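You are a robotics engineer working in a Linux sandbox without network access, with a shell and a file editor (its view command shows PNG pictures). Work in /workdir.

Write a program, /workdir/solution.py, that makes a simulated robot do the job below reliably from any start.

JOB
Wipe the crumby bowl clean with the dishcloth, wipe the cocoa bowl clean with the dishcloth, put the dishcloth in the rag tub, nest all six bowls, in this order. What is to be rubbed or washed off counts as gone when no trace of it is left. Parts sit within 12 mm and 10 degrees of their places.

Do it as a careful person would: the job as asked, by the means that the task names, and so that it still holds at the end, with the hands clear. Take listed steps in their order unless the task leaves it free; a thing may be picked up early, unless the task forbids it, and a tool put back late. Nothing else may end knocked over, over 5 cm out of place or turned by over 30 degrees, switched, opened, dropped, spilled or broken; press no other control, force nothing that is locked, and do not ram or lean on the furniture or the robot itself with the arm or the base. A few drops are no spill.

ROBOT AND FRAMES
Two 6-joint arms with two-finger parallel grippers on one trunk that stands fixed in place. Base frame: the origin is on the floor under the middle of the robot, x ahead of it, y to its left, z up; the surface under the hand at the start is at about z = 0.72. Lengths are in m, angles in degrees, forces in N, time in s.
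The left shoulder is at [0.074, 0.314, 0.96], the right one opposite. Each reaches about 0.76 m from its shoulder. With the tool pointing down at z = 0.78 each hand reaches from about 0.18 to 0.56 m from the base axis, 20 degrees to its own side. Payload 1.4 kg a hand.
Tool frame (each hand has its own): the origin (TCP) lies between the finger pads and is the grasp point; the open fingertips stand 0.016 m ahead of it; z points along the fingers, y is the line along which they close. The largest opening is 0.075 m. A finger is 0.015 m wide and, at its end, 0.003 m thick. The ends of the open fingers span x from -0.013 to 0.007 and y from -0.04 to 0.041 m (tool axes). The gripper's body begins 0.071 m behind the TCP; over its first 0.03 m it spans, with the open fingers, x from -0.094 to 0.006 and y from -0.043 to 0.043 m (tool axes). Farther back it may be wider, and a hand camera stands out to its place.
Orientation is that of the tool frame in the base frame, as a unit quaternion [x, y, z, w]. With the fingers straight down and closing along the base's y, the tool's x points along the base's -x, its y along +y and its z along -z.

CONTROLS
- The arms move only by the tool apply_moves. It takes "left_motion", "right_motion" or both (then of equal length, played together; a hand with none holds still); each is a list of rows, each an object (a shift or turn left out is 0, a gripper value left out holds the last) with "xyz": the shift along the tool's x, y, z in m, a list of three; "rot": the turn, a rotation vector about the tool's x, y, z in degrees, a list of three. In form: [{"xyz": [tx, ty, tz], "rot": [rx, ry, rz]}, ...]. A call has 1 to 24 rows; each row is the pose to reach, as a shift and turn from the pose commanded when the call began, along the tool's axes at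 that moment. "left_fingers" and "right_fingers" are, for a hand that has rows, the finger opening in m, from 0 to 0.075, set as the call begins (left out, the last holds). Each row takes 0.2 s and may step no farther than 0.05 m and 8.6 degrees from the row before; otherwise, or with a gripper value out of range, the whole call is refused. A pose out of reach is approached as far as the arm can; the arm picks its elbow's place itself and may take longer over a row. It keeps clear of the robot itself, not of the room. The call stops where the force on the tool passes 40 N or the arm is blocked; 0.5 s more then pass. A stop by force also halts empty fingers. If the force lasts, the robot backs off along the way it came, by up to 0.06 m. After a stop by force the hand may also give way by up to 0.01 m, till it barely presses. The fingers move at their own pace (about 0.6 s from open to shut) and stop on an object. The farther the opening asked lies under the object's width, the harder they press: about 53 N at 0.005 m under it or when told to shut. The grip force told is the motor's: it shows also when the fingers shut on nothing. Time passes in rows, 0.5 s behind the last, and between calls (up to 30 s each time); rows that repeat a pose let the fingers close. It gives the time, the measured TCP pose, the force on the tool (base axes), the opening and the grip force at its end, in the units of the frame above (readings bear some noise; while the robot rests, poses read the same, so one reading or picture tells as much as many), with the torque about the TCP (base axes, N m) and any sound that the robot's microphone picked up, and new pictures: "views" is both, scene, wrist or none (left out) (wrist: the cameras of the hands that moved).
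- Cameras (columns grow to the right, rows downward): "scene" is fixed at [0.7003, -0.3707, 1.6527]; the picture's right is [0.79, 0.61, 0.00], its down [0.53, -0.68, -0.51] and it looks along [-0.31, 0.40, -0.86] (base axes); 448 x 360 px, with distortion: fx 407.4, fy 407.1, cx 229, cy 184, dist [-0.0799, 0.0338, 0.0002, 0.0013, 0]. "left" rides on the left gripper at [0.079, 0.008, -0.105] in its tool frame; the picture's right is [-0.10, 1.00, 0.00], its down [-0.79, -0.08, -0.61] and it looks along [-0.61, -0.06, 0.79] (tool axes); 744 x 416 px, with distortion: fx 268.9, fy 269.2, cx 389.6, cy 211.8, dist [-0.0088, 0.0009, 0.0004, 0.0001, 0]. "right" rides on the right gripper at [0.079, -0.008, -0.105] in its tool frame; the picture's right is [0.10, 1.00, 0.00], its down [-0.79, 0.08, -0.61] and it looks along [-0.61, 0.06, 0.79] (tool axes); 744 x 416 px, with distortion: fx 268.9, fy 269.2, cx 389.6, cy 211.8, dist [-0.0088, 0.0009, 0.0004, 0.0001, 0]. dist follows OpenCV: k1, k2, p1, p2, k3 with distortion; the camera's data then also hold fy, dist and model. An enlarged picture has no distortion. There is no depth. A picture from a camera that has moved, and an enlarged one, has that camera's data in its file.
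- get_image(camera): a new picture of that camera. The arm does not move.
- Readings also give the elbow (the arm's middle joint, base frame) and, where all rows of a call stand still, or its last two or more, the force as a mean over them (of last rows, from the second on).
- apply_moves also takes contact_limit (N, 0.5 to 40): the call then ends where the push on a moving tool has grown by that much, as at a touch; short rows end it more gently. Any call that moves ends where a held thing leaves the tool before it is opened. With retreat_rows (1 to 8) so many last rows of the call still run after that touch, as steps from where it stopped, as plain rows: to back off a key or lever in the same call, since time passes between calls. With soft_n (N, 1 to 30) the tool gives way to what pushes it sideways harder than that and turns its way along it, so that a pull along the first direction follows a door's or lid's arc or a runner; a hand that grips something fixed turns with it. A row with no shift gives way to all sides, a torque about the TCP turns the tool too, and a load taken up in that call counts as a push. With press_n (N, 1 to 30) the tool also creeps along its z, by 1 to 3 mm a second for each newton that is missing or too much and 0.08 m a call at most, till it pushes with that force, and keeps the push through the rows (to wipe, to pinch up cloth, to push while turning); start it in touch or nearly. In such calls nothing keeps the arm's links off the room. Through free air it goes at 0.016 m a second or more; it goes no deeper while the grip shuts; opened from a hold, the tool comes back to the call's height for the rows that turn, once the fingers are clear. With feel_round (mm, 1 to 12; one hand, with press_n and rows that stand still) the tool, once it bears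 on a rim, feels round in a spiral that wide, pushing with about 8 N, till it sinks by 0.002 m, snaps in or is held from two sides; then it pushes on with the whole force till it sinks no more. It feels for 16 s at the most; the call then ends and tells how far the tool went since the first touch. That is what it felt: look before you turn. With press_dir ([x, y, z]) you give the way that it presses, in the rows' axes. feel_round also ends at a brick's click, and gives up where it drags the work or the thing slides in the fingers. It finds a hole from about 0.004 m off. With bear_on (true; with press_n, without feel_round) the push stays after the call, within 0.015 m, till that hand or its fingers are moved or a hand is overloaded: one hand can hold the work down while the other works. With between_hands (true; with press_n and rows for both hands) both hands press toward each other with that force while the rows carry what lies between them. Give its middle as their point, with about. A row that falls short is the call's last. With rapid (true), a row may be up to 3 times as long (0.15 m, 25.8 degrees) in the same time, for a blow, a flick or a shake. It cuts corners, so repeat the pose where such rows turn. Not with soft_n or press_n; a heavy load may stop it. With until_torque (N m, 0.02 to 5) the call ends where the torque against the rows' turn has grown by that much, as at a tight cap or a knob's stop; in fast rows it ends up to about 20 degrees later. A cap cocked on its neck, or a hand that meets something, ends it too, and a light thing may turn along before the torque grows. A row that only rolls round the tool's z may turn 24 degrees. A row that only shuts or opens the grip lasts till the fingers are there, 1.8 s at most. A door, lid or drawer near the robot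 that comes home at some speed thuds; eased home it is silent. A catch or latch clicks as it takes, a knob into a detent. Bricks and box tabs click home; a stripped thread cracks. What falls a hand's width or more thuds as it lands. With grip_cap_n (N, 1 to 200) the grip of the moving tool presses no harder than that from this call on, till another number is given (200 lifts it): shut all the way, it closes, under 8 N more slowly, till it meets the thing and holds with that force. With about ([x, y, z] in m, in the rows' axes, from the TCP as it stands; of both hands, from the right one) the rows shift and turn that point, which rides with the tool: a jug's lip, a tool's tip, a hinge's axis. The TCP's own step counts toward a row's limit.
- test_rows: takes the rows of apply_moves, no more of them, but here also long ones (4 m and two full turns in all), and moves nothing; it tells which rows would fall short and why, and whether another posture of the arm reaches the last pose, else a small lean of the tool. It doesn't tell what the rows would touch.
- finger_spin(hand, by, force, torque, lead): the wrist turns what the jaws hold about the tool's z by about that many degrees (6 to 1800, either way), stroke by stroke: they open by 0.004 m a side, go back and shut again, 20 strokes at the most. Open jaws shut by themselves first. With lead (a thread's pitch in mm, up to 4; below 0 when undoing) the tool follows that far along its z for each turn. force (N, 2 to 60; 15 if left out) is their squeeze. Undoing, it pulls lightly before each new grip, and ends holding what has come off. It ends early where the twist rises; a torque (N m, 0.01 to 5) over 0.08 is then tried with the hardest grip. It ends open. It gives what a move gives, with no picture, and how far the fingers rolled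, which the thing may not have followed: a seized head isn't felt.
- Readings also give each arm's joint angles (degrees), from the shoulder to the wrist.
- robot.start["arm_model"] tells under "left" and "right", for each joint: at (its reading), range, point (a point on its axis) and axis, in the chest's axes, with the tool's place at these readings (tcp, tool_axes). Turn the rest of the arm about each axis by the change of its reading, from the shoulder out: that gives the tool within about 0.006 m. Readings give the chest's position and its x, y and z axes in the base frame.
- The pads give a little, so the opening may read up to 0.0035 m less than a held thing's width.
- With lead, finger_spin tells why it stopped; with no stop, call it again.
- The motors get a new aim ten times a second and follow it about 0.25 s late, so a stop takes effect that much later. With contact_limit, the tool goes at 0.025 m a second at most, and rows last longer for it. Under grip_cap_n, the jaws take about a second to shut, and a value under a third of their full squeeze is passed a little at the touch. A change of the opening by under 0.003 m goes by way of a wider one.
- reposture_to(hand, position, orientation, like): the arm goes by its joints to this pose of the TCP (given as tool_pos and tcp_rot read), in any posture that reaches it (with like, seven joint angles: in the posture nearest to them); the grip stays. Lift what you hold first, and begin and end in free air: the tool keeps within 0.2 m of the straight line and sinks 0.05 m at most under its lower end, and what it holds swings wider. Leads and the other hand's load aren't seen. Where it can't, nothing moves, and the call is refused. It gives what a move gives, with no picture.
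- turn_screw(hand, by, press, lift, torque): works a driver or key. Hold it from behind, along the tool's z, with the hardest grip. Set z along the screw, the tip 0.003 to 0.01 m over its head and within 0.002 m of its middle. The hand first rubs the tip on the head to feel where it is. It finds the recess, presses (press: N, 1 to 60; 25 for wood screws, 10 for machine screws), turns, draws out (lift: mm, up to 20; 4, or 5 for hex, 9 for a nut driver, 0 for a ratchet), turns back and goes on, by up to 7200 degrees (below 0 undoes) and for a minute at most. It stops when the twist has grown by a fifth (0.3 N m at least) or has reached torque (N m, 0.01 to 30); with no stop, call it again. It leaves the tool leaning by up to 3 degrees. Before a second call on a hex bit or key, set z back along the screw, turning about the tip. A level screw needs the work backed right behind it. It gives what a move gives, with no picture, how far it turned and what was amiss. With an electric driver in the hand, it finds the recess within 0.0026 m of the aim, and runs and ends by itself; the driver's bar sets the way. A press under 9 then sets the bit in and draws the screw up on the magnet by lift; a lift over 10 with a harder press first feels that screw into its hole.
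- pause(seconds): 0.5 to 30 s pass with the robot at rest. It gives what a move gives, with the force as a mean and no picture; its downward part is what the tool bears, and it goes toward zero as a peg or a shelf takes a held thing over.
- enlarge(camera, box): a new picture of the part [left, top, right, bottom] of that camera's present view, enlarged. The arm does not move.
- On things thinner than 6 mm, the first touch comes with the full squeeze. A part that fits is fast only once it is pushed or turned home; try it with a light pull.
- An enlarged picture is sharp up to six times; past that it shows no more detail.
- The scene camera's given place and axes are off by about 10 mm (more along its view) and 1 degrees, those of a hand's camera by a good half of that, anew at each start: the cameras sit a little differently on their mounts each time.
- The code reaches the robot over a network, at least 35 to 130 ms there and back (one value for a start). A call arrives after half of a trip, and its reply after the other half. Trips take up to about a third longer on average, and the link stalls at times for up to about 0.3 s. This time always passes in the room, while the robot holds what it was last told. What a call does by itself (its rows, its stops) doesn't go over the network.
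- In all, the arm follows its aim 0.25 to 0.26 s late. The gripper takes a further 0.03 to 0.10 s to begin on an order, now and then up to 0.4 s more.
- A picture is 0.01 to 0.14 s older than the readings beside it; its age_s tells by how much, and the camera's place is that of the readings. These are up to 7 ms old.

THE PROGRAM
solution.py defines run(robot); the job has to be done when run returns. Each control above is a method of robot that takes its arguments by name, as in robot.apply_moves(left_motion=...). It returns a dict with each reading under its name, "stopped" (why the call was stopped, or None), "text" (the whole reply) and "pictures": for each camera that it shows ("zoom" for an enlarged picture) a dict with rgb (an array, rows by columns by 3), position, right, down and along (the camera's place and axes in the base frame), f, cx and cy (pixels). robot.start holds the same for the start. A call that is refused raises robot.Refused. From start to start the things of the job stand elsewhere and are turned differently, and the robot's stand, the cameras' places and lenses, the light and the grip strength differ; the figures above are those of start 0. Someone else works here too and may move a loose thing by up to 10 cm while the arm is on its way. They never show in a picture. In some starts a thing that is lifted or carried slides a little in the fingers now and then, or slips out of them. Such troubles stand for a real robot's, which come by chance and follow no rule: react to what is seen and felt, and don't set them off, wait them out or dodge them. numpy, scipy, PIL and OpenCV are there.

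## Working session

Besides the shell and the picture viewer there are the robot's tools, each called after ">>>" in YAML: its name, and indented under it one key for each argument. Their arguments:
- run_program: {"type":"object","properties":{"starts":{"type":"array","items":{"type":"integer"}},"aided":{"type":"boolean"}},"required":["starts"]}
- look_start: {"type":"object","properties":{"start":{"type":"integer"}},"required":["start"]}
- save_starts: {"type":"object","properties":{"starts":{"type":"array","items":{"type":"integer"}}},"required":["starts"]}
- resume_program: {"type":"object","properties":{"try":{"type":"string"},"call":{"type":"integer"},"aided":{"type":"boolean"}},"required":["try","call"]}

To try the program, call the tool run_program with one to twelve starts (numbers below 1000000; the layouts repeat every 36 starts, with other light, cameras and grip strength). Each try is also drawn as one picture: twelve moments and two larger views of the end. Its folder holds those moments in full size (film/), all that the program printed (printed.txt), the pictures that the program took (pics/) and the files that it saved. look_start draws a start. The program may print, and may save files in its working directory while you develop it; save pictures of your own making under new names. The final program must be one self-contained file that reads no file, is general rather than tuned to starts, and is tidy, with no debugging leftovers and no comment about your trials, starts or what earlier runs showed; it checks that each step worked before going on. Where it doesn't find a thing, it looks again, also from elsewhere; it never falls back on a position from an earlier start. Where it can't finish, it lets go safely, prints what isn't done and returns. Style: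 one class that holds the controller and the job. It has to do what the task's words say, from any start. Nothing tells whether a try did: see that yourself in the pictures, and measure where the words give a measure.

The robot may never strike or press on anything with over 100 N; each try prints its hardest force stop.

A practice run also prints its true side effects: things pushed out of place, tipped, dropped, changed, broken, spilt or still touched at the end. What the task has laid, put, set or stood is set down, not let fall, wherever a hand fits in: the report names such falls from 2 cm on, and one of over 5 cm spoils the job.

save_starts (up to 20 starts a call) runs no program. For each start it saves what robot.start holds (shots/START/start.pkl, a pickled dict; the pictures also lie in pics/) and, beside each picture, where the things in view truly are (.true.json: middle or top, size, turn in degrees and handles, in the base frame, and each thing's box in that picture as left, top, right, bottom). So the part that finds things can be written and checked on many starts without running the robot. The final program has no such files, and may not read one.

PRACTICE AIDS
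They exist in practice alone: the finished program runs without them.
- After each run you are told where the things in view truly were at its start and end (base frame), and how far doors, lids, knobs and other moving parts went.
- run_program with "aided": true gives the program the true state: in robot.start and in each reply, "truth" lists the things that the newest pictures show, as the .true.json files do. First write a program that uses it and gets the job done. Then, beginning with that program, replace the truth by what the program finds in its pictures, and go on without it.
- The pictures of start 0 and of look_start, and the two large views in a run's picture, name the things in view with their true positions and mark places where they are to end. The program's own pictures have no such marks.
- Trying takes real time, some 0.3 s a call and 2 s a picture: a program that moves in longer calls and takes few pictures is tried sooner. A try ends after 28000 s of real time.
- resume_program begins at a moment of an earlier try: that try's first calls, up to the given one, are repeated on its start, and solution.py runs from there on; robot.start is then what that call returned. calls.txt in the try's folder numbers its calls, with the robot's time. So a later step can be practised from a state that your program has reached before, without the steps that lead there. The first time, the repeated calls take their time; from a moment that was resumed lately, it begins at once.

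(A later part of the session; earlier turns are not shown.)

```bash
cd /workdir; sed -n 1,620p src/3_job.py
```

```text
# ---------------------------------------------------------------- controller and job

class BowlJob:
    """Drives the two arms, keeps a map of the things on the table and does the steps in order."""

    STEPS = ("wipe the crumby bowl", "wipe the cocoa bowl", "put the dishcloth in the rag tub", "nest the bowls")
    LOOKOUTS = (  # x, y to the hand's own side, z, yaw towards that side, lean
        (0.25, 0.27, 0.98, 0, -8), (0.44, 0.25, 0.98, 0, 8), (0.58, 0.24, 1.0, 85, 28), (0.32, 0.28, 0.98, 80, 2),
        (0.26, 0.08, 0.97, 0, 0), (0.42, 0.06, 0.96, 0, 14), (0.56, 0.12, 1.0, 70, 28), (0.30, 0.30, 0.93, 0, -12))

    def __init__(self, robot):
        self.robot = robot
        self.reading = robot.start
        self.lead = {hand: np.zeros(6) for hand in SHOULDER}  # joint commands less joint readings
        self.lag = {hand: JOINT_LAG.copy() for hand in SHOULDER}  # the lead that makes each joint slide
        self.error = {hand: np.zeros(3) for hand in SHOULDER}  # rise and tilt of the table as the hand reads it
        self.mount = {}  # each hand camera's place in its tool frame
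        self.holding = dict.fromkeys(SHOULDER)
        self.load = None  # the bowl last gripped and how it sits in the fingers
        self.place = {}
        self.perch = {name: np.zeros(3) for name in VESSELS}  # rise and tilt of a bowl that lies on other things
        self.table = None  # lower and upper corner of the stretch that the things were found on
        self.side_limits = [-0.45, 0.45]
        self.nest = {CRUMBY: np.zeros(3)}  # nested bowls, each with its rim's offset from the outermost
        self.failed_grips = []
        self.wiper = None
        self.done = dict.fromkeys(self.STEPS, False)

    def run(self):
        try:
            self.survey(VESSELS + (CLOTH,))
            self.wiper = min(SHOULDER, key=lambda hand: sum(apart(SHOULDER[hand], self.known(name))
                                                            for name in (CLOTH, TUB, CRUMBY, COCOA)))
            for name in (CRUMBY, COCOA):
                self.bring_within_reach(name)
            actions = lambda: self.wipe(CRUMBY), lambda: self.wipe(COCOA), self.stow_cloth, self.nest_bowls
            for step, action in zip(self.STEPS, actions):
                self.done[step] = action()
        except Exception as trouble:  # whatever ends the job, the hands are cleared and the rest is told
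            print(f"Stopped: {trouble}.")
        self.clear_hands()
        left = [step for step, done in self.done.items() if not done]
        print("Not done, or not seen to be done: " + "; ".join(left) + "." if left else "All steps are done.")

    def clear_hands(self):
        """Sets down whatever is still held and parks both arms."""
        for hand in sorted(SHOULDER, key=lambda hand: self.holding[hand] is None):
            try:
                if self.holding[hand]:
                    self.put_aside(hand)
                self.park(hand)
            except (RuntimeError, self.robot.Refused) as trouble:
                print(f"The {hand} hand is not parked: {trouble}.")

    # ------------------------------------------------------------ moving

    def pose(self, hand):
        return (np.array(self.reading[f"{hand}_tool_pos"]),
                Rotation.from_quat(self.reading[f"{hand}_tcp_rot"]).as_matrix())

    def opening(self, hand):
        return self.reading[f"{hand}_gripper_width"]

    def send(self, hand, origin, poses, **options):
        """One call with these poses as rows from origin; true if it ran to its end."""
        rows = [{"xyz": (origin[1].T @ (position - origin[0])).tolist(),
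                 "rot": np.degrees(turn_vector(origin[1].T @ rotation)).tolist()} for position, rotation in poses]
        self.reading = self.robot.apply_moves(**{f"{hand}_motion": rows}, **options)
        name = self.holding[hand]
        if name:
            self.place[name] = level(self.pose(hand)[0] if name == CLOTH else self.held_centre(hand))
            self.holding[hand] = name if self.opening(hand) > 0.0006 else None
        return not self.reading["stopped"] and not any("out of reach" in key for key in self.reading)

    def move(self, hand, path, fingers=None, touching=False):
        """Follows a path, leading each joint by its friction; true if it got to the end.

        If the path may end in a touch, what the command then lies beyond the hand is kept in mind.
        A bowl is moved in short calls, and no farther once it slides in the fingers.
        """
        angles, lag = posture(hand, self.pose(hand)).angles, self.lag[hand]
        command = pose_of(hand, angles + self.lead[hand])
        rows, senses = [command], []
        for pose in path:
            previous, angles = angles, posture(hand, pose).angles
            sense = np.clip((angles - previous) / 0.002, -1, 1)
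            aim = np.clip(angles + lag * sense, JOINT_LOW + 0.02, JOINT_HIGH - 0.02)
            added = line(rows[-1], pose_of(hand, aim), *ROW_LIMITS)
            rows += added
            senses += [sense] * len(added)
        rows = rows[1:]
        options = {} if fingers is None else {f"{hand}_fingers": fingers}
        loaded, width = self.holding[hand] in BOWLS, self.opening(hand)
        size = int(np.ceil(len(rows) / np.ceil(len(rows) / (8 if loaded else 20))))
        for first in range(0, len(rows), size):
            part, sense = rows[first:first + size], senses[first:first + size][-1]
            before = posture(hand, self.pose(hand)).angles
            if not self.send(hand, command, part, **options):
                self.lead[hand] = np.zeros(6)
                return False
            angles, command = posture(hand, self.pose(hand)).angles, part[-1]
            lead = posture(hand, command).angles - angles
            if not touching:
                sliding = (np.abs(sense) == 1) & (np.abs(angles - before) > 0.006)
                reversing = sliding & (self.lead[hand] * sense < -0.9 * lag) & (not loaded)
                lag += 0.15 * reversing * np.clip(lead * sense - lag, -JOINT_LAG, JOINT_LAG)
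                lead = np.where(sliding, lag * sense, np.clip(lead, -lag, lag))
            self.lead[hand] = lead
            if loaded and self.opening(hand) < width - 0.0006:
                return False
        return True

    def go(self, hand, pose, step=0.04, **options):
        return self.move(hand, line(self.pose(hand), pose, step), **options)

    def settle(self, hand, pose, within=0.003):
        """Makes up for what friction left of a move."""
        for _ in range(2):
            if np.linalg.norm(self.pose(hand)[0] - pose[0]) > within:
                self.go(hand, pose, 0.02)

    def grip(self, hand, opening):
        pose = self.pose(hand)
        self.send(hand, pose, [pose] * 2, **{f"{hand}_fingers": opening})

    def press(self, hand, force, path, **options):
        """Follows a level path while pushing straight down."""
        origin = self.pose(hand)
        rows = [pose for a, b in zip([origin] + path, path) for pose in line(a, b, *ROW_LIMITS)][:24]
        arrived = self.send(hand, origin, rows, press_n=force, press_dir=(-origin[1][2]).tolist(), **options)
        pose = self.pose(hand)
        self.lead[hand] = posture(hand, shifted(pose, -0.011 * UP)).angles - posture(hand, pose).angles
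        return arrived

    def clearance(self, hand, pose, opening, ignore=(), inside=()):
        """Least gap between the hand and what is known round it; inside names the vessels the fingers enter."""
        points, radii = hand_balls(hand, pose, opening)
        x, y, z = points.T
        gaps = [z - TABLE + 0.01, y - self.side_limits[0], self.side_limits[1] - y,
                np.maximum(x - PLATFORM_FRONT, np.maximum(z - PLATFORM_TOP, PLATFORM_BOTTOM - z))]
        for name, place in self.place.items():
            if name in ignore or name == CLOTH or name in self.holding.values():
                continue
            top = TABLE + HEIGHT[name] + self.perch[name][0] + RADIUS[name] * np.hypot(*self.perch[name][1:])
            out, above = np.hypot(x - place[0], y - place[1]) - RADIUS[name], z - top
            if name in inside:
                flare = FLARE.get(name, 0.15)
                within = above * np.sin(flare) - out * np.cos(flare)
                gaps.append(np.where(above > 0, np.hypot(out, above), np.where(radii, np.abs(within), within)) - BEAD)
            else:
                gaps.append(np.maximum(out, above))
        others, sizes = hand_balls(OTHER[hand], self.parked(OTHER[hand]), 0.03)
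        gaps.append((np.linalg.norm(points[:, None] - others[-12:], axis=2) - sizes[-12:]).min(1) - 0.03)
        return float((np.min(gaps, axis=0) - radii).min())

    def strain(self, hand, poses, opening, care=2, **around):
        """How awkward the worst of these poses is: about 1 is tight, 10 and more cannot be done."""
        free = min(freedom(hand, pose) for pose in poses)
        if free < 1.5:
            return 11.5 - free
        gap = min(self.clearance(hand, pose, opening, **around) for pose in poses)
        if gap < 0.002:
            return 10.0 + (0.002 - gap) * 200
        tight = 2 * max(0.0, 1 - free / 18) ** 2 + 4 * max(0.0, 1 - free / 8) ** 2
        return tight + care * max(0.0, 1 - gap / 0.03) ** 2

    def travel(self, hand, goal, fingers=None):
        """Takes the hand, empty or with the cloth, to a pose by a way that is clear."""
        if not np.allclose(self.pose(OTHER[hand])[0], self.parked(OTHER[hand])[0], atol=0.03):
            self.park(OTHER[hand])
        for _ in range(3):
            if self.move(hand, self.route(hand, goal, fingers), fingers):
                return
            if "held thing" not in str(self.reading["stopped"]):
                self.go(hand, backed(self.pose(hand), 0.02))
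        raise RuntimeError(f"the {hand} hand cannot get where it has to go")

    def route(self, hand, goal, fingers):
        start = self.pose(hand)
        opening = max(self.opening(hand), fingers or 0.0)
        lowest = 0.87 if self.holding[hand] == CLOTH else 0.845
        middle = SHOULDER[hand] + [0.29, -0.2 * SHOULDER[hand][1], -0.02], pointing_down(0, 0.1)
        routes = []
        for rank, (height, via) in enumerate([(lowest, []), (0.89, []), (0.93, []), (lowest, [middle]),
                                              (0.92, [middle])]):
            ends = [shifted(pose, UP * max(0.0, height - pose[0][2])) for pose in (start, goal)]
            stations = [start] + [ends[0]] * int(height - start[0][2] > 0.008) + via
            stations += [ends[1]] * int(height - goal[0][2] > 0.008) + [goal]
            path = [pose for a, b in zip(stations, stations[1:]) for pose in sweep(hand, a, b)]
            cost = self.strain(hand, path[1:-1] or path, opening) + 0.15 * rank
            routes.append((cost, rank, path))
            if cost < 2.2:
                break
        return min(routes)[2]

    @staticmethod
    def parked(hand):
        return SHOULDER[hand] + [0.15, 0.2 * SHOULDER[hand][1], 0.02], pointing_down()

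    def park(self, hand):
        goal = self.parked(hand)
        for _ in range(3):
            if np.allclose(self.pose(hand)[0], goal[0], atol=0.02) or self.move(hand, self.route(hand, goal, None)):
                return
        raise RuntimeError(f"the {hand} hand cannot get out of the way")

    # ------------------------------------------------------------ looking

    def snapshot(self, hand):
        return self.robot.get_image(camera=hand)["pictures"][hand], self.pose(hand), self.opening(hand)

    def calibrate(self, hand, shots):
        """Finds the camera's true place on the hand from where the open fingertips show."""
        picture, pose, opening = shots[-1]
        view = make_view(picture)
        tips = np.array([[0.005, side * (opening / 2 + 0.0015), FINGERTIP] for side in (-1, 1)])
        greys = np.array([shot[0]["rgb"].mean(axis=2) for shot in shots], np.float32)
        stated, mounts = pose[1].T @ (view.eye - pose[0]), []
        for grey in (greys.mean(axis=0), greys.max(axis=0), *greys):
            pixels = [find_tip(grey, near) for near in project(view, pose[0] + tips @ pose[1].T)]
            if all(pixel is not None for pixel in pixels):
                planes = [np.eye(3) - np.outer(ray, ray) for ray in rays(view, pixels) @ pose[1]]
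                mount = np.linalg.solve(sum(planes), sum(plane @ tip for plane, tip in zip(planes, tips)))
                if np.linalg.norm(planes[0] @ (tips[0] - mount)) < 0.0015 and np.abs(mount - stated).max() < 0.025:
                    mounts.append(mount)
        self.mount[hand] = np.median(mounts, axis=0) if mounts else stated

    def view_of(self, hand, shot):
        picture, pose, opening = shot
        view = make_view(picture)
        view.eye, view.pivot, view.error = pose[0] + pose[1] @ self.mount[hand], pose[0], self.error[hand]
        hide_gripper(view, pose, opening)
        if self.holding[hand] == CLOTH:
            view.clear[cv2.dilate(cloth_mask(view), np.ones((7, 7))) > 0] = 0
        return view

    def look(self, hand):
        return self.view_of(hand, self.snapshot(hand))

    def survey(self, wanted):
        """Looks over the table from one lookout after another till the wanted things are well seen."""
        sightings = []
        for first in range(0, len(self.LOOKOUTS), 2):
            for hand in sorted(SHOULDER, key=lambda hand: abs(self.pose(hand)[0][1])):
                if self.holding[hand] in BOWLS or self.holding[OTHER[hand]] in BOWLS:
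                    continue
                shots, side = [], np.sign(SHOULDER[hand][1])
                for x, y, z, yaw, lean in self.LOOKOUTS[first:first + 2]:
                    self.travel(hand, (np.array([x, side * y, z]), pointing_down(*np.radians([side * yaw, lean]))))
                    shots.append(self.snapshot(hand))
                if hand not in self.mount:
                    self.calibrate(hand, [(self.robot.start["pictures"][hand],)] + shots)
                for shot in shots:
                    sightings += self.things_in(self.view_of(hand, shot))
            found = self.tally(sightings)
            if all(name in found and found[name][0] > 0.5 for name in wanted):
                break
        for name, (_, place) in found.items():
            self.note(name, place)
        if self.table is None and self.place:
            feet = [place + way * 0.5 * RADIUS[name] for name, place in self.place.items() for way in ring(4)]
            self.table = np.min(feet, axis=0), np.max(feet, axis=0)
        return all(name in found for name in wanted)

    def things_in(self, view):
        """Sightings as (worth, name, place); what is seen from straight above is worth most."""
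        things = []
        for name, fit in find_vessels(view, [name for name in VESSELS if not self.nested(name)]).items():
            self.learn_error(view, name, fit)
            things.append((fit.score * min(1.0, 0.3 + fit.seen), name, fit.centre))
< truncated lines 271-345 >
...ways step apart."""
        middle, opening, views = self.outlook(hand, point, radius, 0.32, afresh=True)[1], self.opening(hand), []
        step = min(0.055 * ring(12), key=lambda step: self.strain(hand, [shifted(middle, step), shifted(middle, -step)],
                                                                  opening) - 40 * abs(step @ middle[1][:, 1]))
        for side in (1, -1):
            self.travel(hand, shifted(middle, side * step))
            views.append(self.look(hand))
        return views

    def search_askew(self, hand, name):
        """Looks whether the bowl last gripped has come to lie on other things; true if so.

        A doubtful find is believed if a look from another side bears it out. No bowl lies level over a hollow.
        """
        if self.load is None or self.load.name != name:
            return False
        near, earlier, alike = self.place[name] + UP * rim_height(name), [], [0.025, 0.025, 0.02, 0.25, 0.25]
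        for least in (0.62, 0.52):
            fits = [fit for fit in find_askew(self.view_pair(hand, near, RADIUS[name] + 0.02), name, near)
                    if np.hypot(*fit.state[3:]) > 0.3 or all(apart(fit.state, place) > 0.6 * RADIUS[name]
                                                             for other, place in self.place.items() if other != name)]
            for fit in fits:
                fit.score += max([0.0] + [other.score - 0.25 for other in earlier
                                          if (np.abs(fit.state - other.state) < alike).all()])
            earlier += fits
            best = max(earlier, key=lambda fit: fit.score)
            if best.score > least:
                perch = best.state[2:] - [rim_height(name), 0.0, 0.0]
                self.note(name, best.state)
                if self.elbow_room(name, best.state) < 0.01 and (perch[0] > 0.02 or np.hypot(*perch[1:]) > 0.17):
                    self.perch[name] = perch
                break
        return self.perched(name)

    def sight_neighbours(self, view, name):
        for other in VESSELS:
            if (other != name and other in self.place and not self.nested(other)
                    and apart(self.place[other], self.place[name]) < 0.32):
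                self.sight(view, other, spans=(0.03,), seen=0.6)

    def sight_nest(self, view, least=0.45):
        """All rims of the nest as one thing, at or near its known place, or None.

        A weak fit gives way to a clearly better one at another height, as a stretched arm reads it, or farther off.
        """
        best, near = None, self.rim_centre(CRUMBY)
        for span, doubt in ((0.03, 0.007), (0.03, 0.02), (0.13, 0.007)):
            fit = find_rims(view, rims_of(self.nest), near, span, (doubt, 0.045))[0]
            worth = fit.score - 8 * (doubt - 0.007)
            if worth > least + 0.05 * bool(best) and fit.seen > 0.25:
                best, least = fit, worth
            if least > 0.6:
                break
        if best:
            for name in self.nest:
                self.note(name, best.centre)
            self.learn_error(view, CRUMBY, best)
        return best

    def outlook(self, hand, point, radius, distance=0.28, aside=0.0, afresh=False):
        """The handiest pose, with its cost, from which the hand's camera sees a circle from above.

        The circle shows over the fingers or, with aside, next to them. Afresh, the hand turns to a new side.
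        """
        now, options = self.pose(hand), []
        outward = unit(level(point - SHOULDER[hand]))
        for yaw in np.radians(np.arange(-120, 121, 20)):
            for lean in np.radians((-24, -12, 0, 12, 24, 36)):
                rotation = pointing_down(np.arctan2(outward[1], outward[0]) + yaw, lean, outward)
                sight_line = rotation @ unit(np.array([-(radius + 0.03) / distance, aside, 1.0]))
                pose = point - distance * sight_line - rotation @ self.mount[hand], rotation
                turning = np.linalg.norm(turn_vector(now[1].T @ rotation))
                cost = (self.strain(hand, [pose], self.opening(hand)) + 6 * (1 + sight_line[2]) + 0.4 * turning
                        + 4 * afresh * max(0.0, 1 - turning) + 100 * max(0, 0.85 - pose[0][2]))
                options.append((cost, len(options), pose))
        return min(options)[::2]

    def look_at(self, hand, name, margin=0.0, fingers=None, **manner):
        """A view from above of a thing's known place, past the cloth if the hand holds it."""
        point = self.place[name] + UP * rim_height(name)
        outlooks = [self.outlook(hand, point, RADIUS[name] + margin, aside=aside, **manner)
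                    for aside in ((-0.7, 0.7) if self.holding[hand] else (0.0,))]
        self.travel(hand, min(outlooks, key=lambda outlook: outlook[0])[1], fingers)
        return self.look(hand)

    def relocate(self, hand, name):
        """Looks again, from above and then from everywhere, for a vessel that is not where or as it was."""
        view = self.look_at(hand, name, 0.03, distance=0.32)
        self.perch[name] = np.zeros(3)
        if not self.sight(view, name) and not self.search_askew(hand, name):
            self.search(name)

    def nearest_hand(self, name):
        return min(SHOULDER, key=lambda hand: apart(self.place[name], SHOULDER[hand]))

    # ------------------------------------------------------------ the cloth

    def hover_over(self, hand, name, plan):
        """Goes to the pose that plan gives for the vessel's place till that place is sure; false without a pose."""
        confirmed = False
        for _ in range(5):
            expected, pose = self.known(name), plan()
            if pose is None:
                return False
            self.travel(hand, pose)
            seen = self.sight(self.look(hand), name) or confirmed
            if not seen:
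                self.relocate(hand, name)
            confirmed = apart(self.place[name], expected) < 0.03
            if seen and confirmed:
                return True
        raise RuntimeError(f"the {name} cannot be seen from above")

    def pinch_spot(self, cloth):
        """The spot deepest in the cloth where it lies on the table or on a floor, and the vessel it is in."""
        options = []
        for step in np.ndindex(21, 21):
            spot = cloth.centre + 0.007 * level(np.array(step) - 10)
            depth = cv2.pointPolygonTest(cloth.edge, tuple((1000 * spot[:2]).tolist()), True) / 1000
            cost, within = apart(spot, cloth.centre) - 3 * min(depth, 0.025), None
            for name in set(VESSELS) & set(self.place):
                gap = apart(spot, self.place[name]) - RADIUS[name]
                within = name if gap < 0 else within
                cost += 2 * max(0.0, min(0.035 - gap, gap + RADIUS[name] * (1 - FLOOR_SHARE) + 0.02))
            options.append((cost, len(options), spot, within))
        return min(options)[2:]

    def pinch_rotation(self, hand, place, yaw, within):
        """The cost and rotation of the best way to stand on the cloth, closing along one of its sides."""
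        outward, options = unit(level(place - SHOULDER[hand])), []
        for quarter in range(4):
            for skew in np.radians((0, -15, 15, -30, 30)):
                for lean in np.radians((0, 8, 16, 24, 34)):
                    rotation = pointing_down(yaw + skew + quarter * np.pi / 2, lean, outward)
                    poses = [(place + UP * (TABLE + lift), rotation) for lift in (0.02, 0.09, 0.14)]
                    cost = (self.strain(hand, poses, 0.06 if within is None else 0.04, inside=[within])
                            + 2 * abs(skew) + lean * (3 + 6 * abs(rotation[:, 1] @ outward))
                            + 0.2 * abs(posture(hand, poses[0]).angles[5]))
                    options.append((cost, len(options), rotation))
        return min(options)[::2]

    def sight_cloth(self, view):
        self.sight_neighbours(view, CLOTH)
        cloth = find_cloth(view)
        if cloth:
            cloth.moved = apart(cloth.centre, self.place[CLOTH])
            self.note(CLOTH, cloth.centre)
        return cloth

    def pick_cloth(self, hand):
        """Pinches the cloth up by its middle, if it can be through all its layers."""
        pinches = 0
        for _ in range(10):
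            self.known(CLOTH)
            cloth = self.sight_cloth(self.look_at(hand, CLOTH, fingers=0.06))
            if cloth is None:
                self.search(CLOTH)
            if cloth is None or (cloth.moved > 0.04 and cloth.whole < 0.97):
                continue
            spot, within = self.pinch_spot(cloth)
            cost, rotation = self.pinch_rotation(hand, spot, cloth.yaw, within)
            if cost > 15:
                raise RuntimeError("the dishcloth is out of reach")
            self.travel(hand, (spot + UP * (TABLE + 0.12), rotation), 0.06 if within is None else 0.04)
            cloth = self.sight_cloth(self.look(hand))
            if cloth is None or cloth.moved > 0.03:
                continue
            if cloth.whole > 0.9:
                spot = (spot + self.pinch_spot(cloth)[0]) / 2
            rotation = turn([*self.error[hand][1:], 0.0]).T @ rotation
            self.go(hand, (spot + UP * (TABLE + self.error[hand][0] + 0.032), rotation), 0.02)
            self.press(hand, 7 + min(pinches, 3) * 2, [self.pose(hand)] * 12)
            self.press(hand, 5 + min(pinches, 3) * 2, [self.pose(hand)] * 2, **{f"{hand}_fingers": 0.0})
            pinches += 1
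            if self.opening(hand) > (0.003 if pinches < 3 else 0.001):
                self.holding[hand] = CLOTH
            else:
                self.grip(hand, 0.03)
            self.go(hand, (spot + UP * (TABLE + 0.15), rotation))
            if self.holding[hand]:
                return
        raise RuntimeError("the dishcloth cannot be picked up")

    def wipe_pose(self, hand, name, stance, offset, lift):
        """Fingertips at offset from the bowl's middle; a leaning hand swings more than it shifts."""
        yaw, lean = stance
        outward = unit(level(self.place[name] - SHOULDER[hand]))
        rotation = pointing_down(yaw, lean + min(9.0 * lean, 3.0) * (offset @ outward), outward)
        return self.place[name] + offset + UP * (TABLE + 0.005 + lift) - FINGERTIP * rotation[:, 2], rotation

    def wipe_stance(self, hand, name):
        """Yaw and lean with which the hand gets all over the floor of a bowl that stands on the table, or None."""
        if self.perched(name):
            return None
        outward = unit(level(self.place[name] - SHOULDER[hand]))
        offsets = [turn(UP * angle) @ outward * self.stroke_radius(name) for angle in np.arange(4) * np.pi / 2]
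        now, options = self.pose(hand)[1], []
        for yaw in np.arctan2(outward[1], outward[0]) + np.radians(np.arange(-105, 106, 15)):
            for lean in np.radians((0, 7, 14, 20)):
                poses = [self.wipe_pose(hand, name, (yaw, lean), offset, 0.0) for offset in offsets]
                poses.append(self.wipe_pose(hand, name, (yaw, lean), np.zeros(3), 0.11))
                cost = self.strain(hand, poses, 0.005, inside=[name])
                if cost < 10:
                    cost += 4 * lean + 0.3 * np.linalg.norm(turn_vector(now.T @ poses[-1][1]))
                    options.append((cost, (yaw, lean)))
        return min(options)[1] if options else None

    @staticmethod
    def stroke_radius(name):
        return RADIUS[name] * FLOOR_SHARE - 0.021

    def wipe(self, name):
        """Rubs the bowl's floor in circles till a close look shows no trace; false if a part stayed out of sight."""
        hand, stances, traces, rounds, rubbed = self.wiper, [], [], 0, True

        def hover():
            stances.append(self.wipe_stance(hand, name))
            return stances[-1] and self.wipe_pose(hand, name, stances[-1], np.zeros(3), 0.11)

        for _ in range(12):
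            if not self.holding[hand]:
                self.pick_cloth(hand)
            if not self.hover_over(hand, name, hover):
                self.put_aside(hand)
                self.bring_within_reach(name)
                continue
            rubbed = self.holding[hand] and self.rub(hand, name, stances[-1], traces, wary=rubbed)
            if rubbed:
                traces, all_seen = self.traces_in(name, rounds % 4)
                rounds += 1
                if not len(traces) and (all_seen or rounds > 2):
                    return all_seen
        raise RuntimeError(f"the {name} cannot be wiped clean")

    def rub(self, hand, name, stance, traces, wary):
        """One round of wiping from the hover, drawn towards the traces; false if it was not done.

        It is left undone if a last look shows the bowl elsewhere or, when wary, does not show it.
        """
        middle, expected = np.zeros(3), self.place[name]
        self.go(hand, self.wipe_pose(hand, name, stance, middle, 0.065))
        seen = self.sight(self.look(hand), name, seen=0.25)
        done = (seen or not wary) and apart(self.place[name], expected) < 0.02 and self.holding[hand]
        if done:
            self.go(hand, self.wipe_pose(hand, name, stance, middle, 0.008 + self.error[hand][0]), 0.02)
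            done = self.press(hand, 5, [self.pose(hand)] * 4)
        bias = np.clip(0.25 * np.mean(traces, axis=0), -0.008, 0.008) if len(traces) else middle
        for sense in (1, -1):
            if done and self.holding[hand]:
                lift = self.pose(hand)[0][2] - self.wipe_pose(hand, name, stance, middle, 0.0)[0][2]
                offsets = [min(1.0, row / 4, (24 - row) / 5)
                           * (bias + self.stroke_radius(name) * heading(sense * row * 0.7)) for row in range(1, 25)]
                done = self.press(hand, 5, [self.wipe_pose(hand, name, stance, offset, lift) for offset in offsets])
        hover = self.wipe_pose(hand, name, stance, middle, 0.11)
        self.go(hand, hover)
        self.settle(hand, hover, 0.012)
        return bool(done and self.holding[hand])

    def traces_in(self, name, rounds):
        """Where close looks find specks on the bowl's floor, and whether they saw all of it.

        The more rounds there were, the farther off it looks and the rather with the free hand.
        """
        looks = [(self.wiper, -0.8), (self.wiper, 0.8), (OTHER[self.wiper], 0.0)]
        reach, unseen = RADIUS[name] * (FLOOR_SHARE + 0.15), True
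        while looks:
            plans = [self.outlook(hand, self.place[name] + UP * TABLE, 0.7 * RADIUS[name], 0.28 + 0.01 * rounds, aside)
                     for hand, aside in looks]
            index = int(np.argmin([cost + (1 - rounds) * (aside == 0) for (cost, _), (_, aside) in zip(plans, looks)]))
            (cost, pose), hand = plans[index], looks.pop(index)[0]
            if cost >= 10:
                continue
            self.travel(hand, pose)
            view = self.look(hand)
            fit = self.sight(view, name)
            if fit is None:
```

```bash
cd /workdir; cat src/1_geo.py; cat dev/rl.py | head -30
```

```text
"""Wipes two soiled bowls with the dishcloth, puts the cloth in the rag tub and nests six bowls.

Things are found with the hand cameras: a vessel by its rolled rim, the cloth by its colour.
A pose is a pair (position, rotation matrix) in the base frame.
"""
from itertools import product
from types import SimpleNamespace

import cv2
import numpy as np
from scipy.ndimage import maximum_filter
from scipy.spatial.transform import Rotation

UP = np.array([0.0, 0.0, 1.0])
TABLE = 0.72

CRUMBY, COCOA, TUB, CLOTH = "crumby bowl", "cocoa bowl", "rag tub", "dishcloth"
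LARGE, MEDIUM, SMALL, TINY = (f"{size} prep bowl" for size in ("large", "medium", "small", "tiny"))
BOWLS = (CRUMBY, COCOA, LARGE, MEDIUM, SMALL, TINY)
VESSELS = BOWLS + (TUB,)
RADIUS = dict(zip(VESSELS + (CLOTH,), (0.1105, 0.0955, 0.0815, 0.0675, 0.0545, 0.0415, 0.074, 0.07)))
HEIGHT = dict(zip(VESSELS + (CLOTH,), (0.059, 0.054, 0.050, 0.046, 0.041, 0.036, 0.075, 0.015)))
FLARE = dict(zip(BOWLS, np.radians((30, 29, 29, 25, 21, 19))))  # the wall's lean under the rim
BITE = dict(zip(BOWLS, (0.032, 0.027, 0.026, 0.024, 0.021, 0.018)))  # fingertips below the rim
INSET = dict(zip(BOWLS[1:], (0.0, 0.001, 0.0015, 0.002, 0.0065)))  # the finger's room when nesting
FLOOR_SHARE = 0.53  # a bowl's flat floor against its rim
SHEET = 0.002  # thickness of a bowl's floor
BEAD = 0.002  # radius of the roll at a rim
TUB_LIP = 0.005  # the tub's flat rim fits this much higher than a rolled one
GLOSSY = 0.48  # log contrast inside a vessel that parts the steel bowls from the matt tub

SHOULDER = {"left": np.array([0.06, 0.3, 0.96]), "right": np.array([0.06, -0.3, 0.96])}
OTHER = {"left": "right", "right": "left"}
SHOULDER_OFFSET, UPPER_ARM, FOREARM, ELBOW_BEND = 0.02, 0.264, 0.2522, 0.2405
WRIST_LINK, HAND_LENGTH, HAND_OFFSET, FINGERTIP = 0.074, 0.1663, 0.044, 0.016
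PAD_MIDDLE = -0.006  # along the tool's x
JOINT_LOW = np.radians([-100, -70, 14, -88, -88, -118])
JOINT_HIGH = np.radians([100, 118, 165, 88, 88, 118])
JOINT_LAG = np.radians([0.2, 0.85, 0.55, 0.55, 0.6, 0.45])  # friction holds a joint this far back
ROW_LIMITS = 0.049, 0.147  # the longest step and turn of one row
PLATFORM_FRONT, PLATFORM_BOTTOM, PLATFORM_TOP = 0.17, 0.82, 0.895


# ---------------------------------------------------------------- geometry

def turn(vector):
    return cv2.Rodrigues(np.asarray(vector, float))[0]


def turn_vector(matrix):
    return Rotation.from_matrix(matrix).as_rotvec()


def unit(vector):
    return vector / (np.linalg.norm(vector, axis=-1, keepdims=True) + 1e-12)


def level(vector):
    return np.array([vector[0], vector[1], 0.0])


def apart(a, b):
    return float(np.hypot(a[0] - b[0], a[1] - b[1]))


def heading(angle):
    return np.array([np.cos(angle), np.sin(angle), 0.0])


def ring(count):
    angle = np.linspace(0, 2 * np.pi, count, endpoint=False)
    return np.column_stack([np.cos(angle), np.sin(angle), np.zeros(count)])


def righting(normal):
    """The smallest turn that points this direction straight up, as a rotation vector."""
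    return unit(np.cross(normal, UP)) * np.arccos(np.clip(normal[2], -1, 1))


def rim_height(name):
    return TABLE + HEIGHT[name] - BEAD + TUB_LIP * (name == TUB)


def pointing_down(yaw=0.0, lean=0.0, outward=(1.0, 0.0, 0.0)):
    """Fingers down, turned by yaw, then swung by lean so that they point more outward."""
    return turn(np.cross(outward, UP) * lean) @ turn(UP * yaw) @ np.diag([-1.0, 1.0, -1.0])


def rim_grip(name, centre, azimuth, side, lean, tilt=(0.0, 0.0)):
    """Pose with one finger inside and one outside the wall of a bowl with this rim centre and tilt.

    Fingers that lean more than the wall are set lower, so that both stand equally far from it.
    """
    out = heading(azimuth)
    along = -(np.cos(lean) * UP + np.sin(lean) * out)
    closing = side * (np.cos(lean) * out - np.sin(lean) * UP)
    rotation = np.column_stack([np.cross(closing, along), closing, along])
    top, tipped = out * (RADIUS[name] - 1.5 * BEAD) + UP * BEAD, turn([*tilt, 0.0])
    lower = 0.5 * side * BITE[name] * np.sin(lean - FLARE[name])
    return centre + tipped @ (top + rotation @ [-PAD_MIDDLE, lower, BITE[name] - FINGERTIP]), tipped @ rotation


def held_bowl(name, grasp):
    """Rim centre and axes of a held bowl in the tool frame.

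    The grasp is the rim's point between the fingers, the wall's flare (signed by its side) and the pitch.
    """
    axes = turn([0.0, grasp[4], 0.0]) @ turn([grasp[3], 0.0, 0.0]) @ np.diag([-1.0, 1.0, -1.0])
    return grasp[:3] + np.sign(grasp[3]) * (RADIUS[name] - BEAD) * axes[:, 1], axes


def shifted(pose, shift):
    return pose[0] + shift, pose[1]


def backed(pose, distance):
    return shifted(pose, -distance * pose[1][:, 2])


def line(start, end, step=0.04, turn_step=0.12):
    """Evenly spaced poses after start, up to end."""
    spin = turn_vector(start[1].T @ end[1])
    count = int(max(np.linalg.norm(end[0] - start[0]) / step, np.linalg.norm(spin) / turn_step)) + 1
    return [(start[0] + (end[0] - start[0]) * t, start[1] @ turn(spin * t)) for t in np.arange(1, count + 1) / count]


def posture(hand, pose):
    """Joint angles for a pose, the arm's length to spare, and the two wrist points."""
    position, rotation = pose
    along = rotation[:, 2]
    wrist = position - HAND_LENGTH * along - HAND_OFFSET * rotation[:, 0]
    reach = wrist - SHOULDER[hand]
    azimuth = np.arctan2(reach[1], reach[0])
    out, side = heading(azimuth), heading(azimuth + np.pi / 2)
    pitch = np.arctan2(-along[2], along @ out)
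    link = WRIST_LINK * (np.cos(pitch) * out - np.sin(pitch) * UP)
    ahead, above = (reach - link) @ out - SHOULDER_OFFSET, (reach - link)[2]
    spare = UPPER_ARM + FOREARM - np.hypot(ahead, above)
    span = UPPER_ARM + FOREARM - min(max(spare, 1e-6), 0.48)
    shoulder = (np.pi / 2 - np.arctan2(above, ahead)
                - np.arccos((UPPER_ARM ** 2 + span ** 2 - FOREARM ** 2) / (2 * UPPER_ARM * span)))
    elbow = ELBOW_BEND + np.arccos((span ** 2 - UPPER_ARM ** 2 - FOREARM ** 2) / (2 * UPPER_ARM * FOREARM))
    unrolled = -np.sin(pitch) * out - np.cos(pitch) * UP
    angles = np.array([azimuth, shoulder, elbow, pitch - shoulder - elbow + np.pi / 2,
                       np.arcsin(np.clip(along @ side, -1, 1)),
                       np.arctan2(-unrolled @ rotation[:, 1], unrolled @ rotation[:, 0])])
    return SimpleNamespace(angles=angles, spare=spare, wrist=wrist, knuckle=wrist - link,
                           motor=wrist - 0.05 * unrolled)


def pose_of(hand, angles):
    azimuth, shoulder, elbow, bend, swing, roll = angles
    out, side = heading(azimuth), heading(azimuth + np.pi / 2)
    forearm, pitch = shoulder + elbow - ELBOW_BEND, shoulder + elbow + bend - np.pi / 2
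    link = np.cos(pitch) * out - np.sin(pitch) * UP
    wrist = (SHOULDER[hand] + SHOULDER_OFFSET * out + WRIST_LINK * link
             + UPPER_ARM * (np.sin(shoulder) * out + np.cos(shoulder) * UP)
             + FOREARM * (np.sin(forearm) * out + np.cos(forearm) * UP))
    along = np.cos(swing) * link + np.sin(swing) * side
    across = turn(along * roll) @ (-np.sin(pitch) * out - np.cos(pitch) * UP)
    return (wrist + HAND_LENGTH * along + HAND_OFFSET * across,
            np.column_stack([across, np.cross(along, across), along]))


def freedom(hand, pose):
    """Degrees left to the nearest joint stop; the arm's full stretch counts 1 degree to 2 mm."""
    arm = posture(hand, pose)
    stops = np.minimum(arm.angles - JOINT_LOW, JOINT_HIGH - arm.angles)
    stops[2] = JOINT_HIGH[2] - arm.angles[2]
    return min(np.degrees(stops.min()), arm.spare * 500)


def sweep(hand, start, end):
    """Like line, but the hand turns the way its joints allow, and keeps within their reach."""
    first, last = posture(hand, start).angles, posture(hand, end).angles
    fine = [(start[0] + (end[0] - start[0]) * t, pose_of(hand, first + (last - first) * t)[1])
            for t in np.linspace(0, 1, 9)]
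    spin = sum(np.linalg.norm(turn_vector(a[1].T @ b[1])) for a, b in zip(fine, fine[1:]))
    count = int(max(np.linalg.norm(end[0] - start[0]) / 0.04, spin / 0.125)) + 1
    return [(start[0] + (end[0] - start[0]) * t, pose_of(hand, first + (last - first) * t)[1])
            for t in np.arange(1, count + 1) / count]


def hand_balls(hand, pose, opening):
    """Balls (centres and radii) that stand in for the fingers, the camera and the wrist."""
    local = [[x, side * (opening / 2 + thickness), FINGERTIP - 0.078 * share, 0.0]
             for share, thickness in ((0.2, 0.006), (0.4, 0.01), (0.6, 0.018), (0.8, 0.025), (1.0, 0.033))
             for side in (-1, 1) for x in (0.007 - 0.011 * share, -0.013 - 0.05 * share)]
    local += [[x, y, -0.072, 0.0] for x in (0.006, -0.044, -0.094) for y in (-0.045, 0.0, 0.045)]
    local = np.array(local + [[0.085, 0.0, -0.107, 0.018], [0.04, 0.0, -0.115, 0.012]])
    arm = posture(hand, pose)
    return (np.vstack([pose[0] + local[:, :3] @ pose[1].T, arm.wrist, arm.knuckle, arm.motor]),
            np.r_[local[:, 3], 0.05, 0.05, 0.04])


import pickle,glob,json,cv2,numpy as np,sys,os,importlib.util
def load(d):
    L=[]
    files=sorted(f for f in glob.glob(f'runs/{d}/pics/*.png') if '/000_' not in f)
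    if not os.path.exists(f'runs/{d}/log.pkl'):
        L=[('start',{},{})]
        for line in open(f'runs/{d}/calls.txt'):
            n=line.split()[3]; r={}
            if n in ('get_image','enlarge'):
                f=files.pop(0); r={'pictures':{f[:-4].split('_')[-1]:dict(json.load(open(f[:-3]+'json')),file=f)}}
            L.append((n,{},r))
        return L
    with open(f'runs/{d}/log.pkl','rb') as f:
        while True:
            try: L.append(pickle.load(f))
            except Exception: break
    for n,k,r in L:
        for c,p in r['pictures'].items(): p['file']=f'runs/{d}/pics/000_{c}.png' if n=='start' else files.pop(0) if files else None
    return L
def pic(r,c=None):
    c=c or next(iter(r['pictures'])); p=r['pictures'][c]; return dict(p,rgb=cv2.imread(p['file'])[...,::-1].copy())
def sol():
    os.system('OUT=/tmp/clean.py dev/build.sh')
    spec=importlib.util.spec_from_file_location('S','/tmp/clean.py'); S=importlib.util.module_from_spec(spec); spec.loader.exec_module(S); return S
def mosaic(ims,out,ncol=2,w=744):
    ims=[cv2.resize(i,(w,int(i.shape[0]*w/i.shape[1])),interpolation=cv2.INTER_AREA) for i in ims]; h=max(i.shape[0] for i in ims)
    M=np.zeros((h*((len(ims)+ncol-1)//ncol),w*ncol,3),np.uint8)
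    for k,i in enumerate(ims): M[k//ncol*h:k//ncol*h+i.shape[0],k%ncol*w:k%ncol*w+w]=i
    cv2.imwrite(out,M[...,::-1])
def label(im,t):
```

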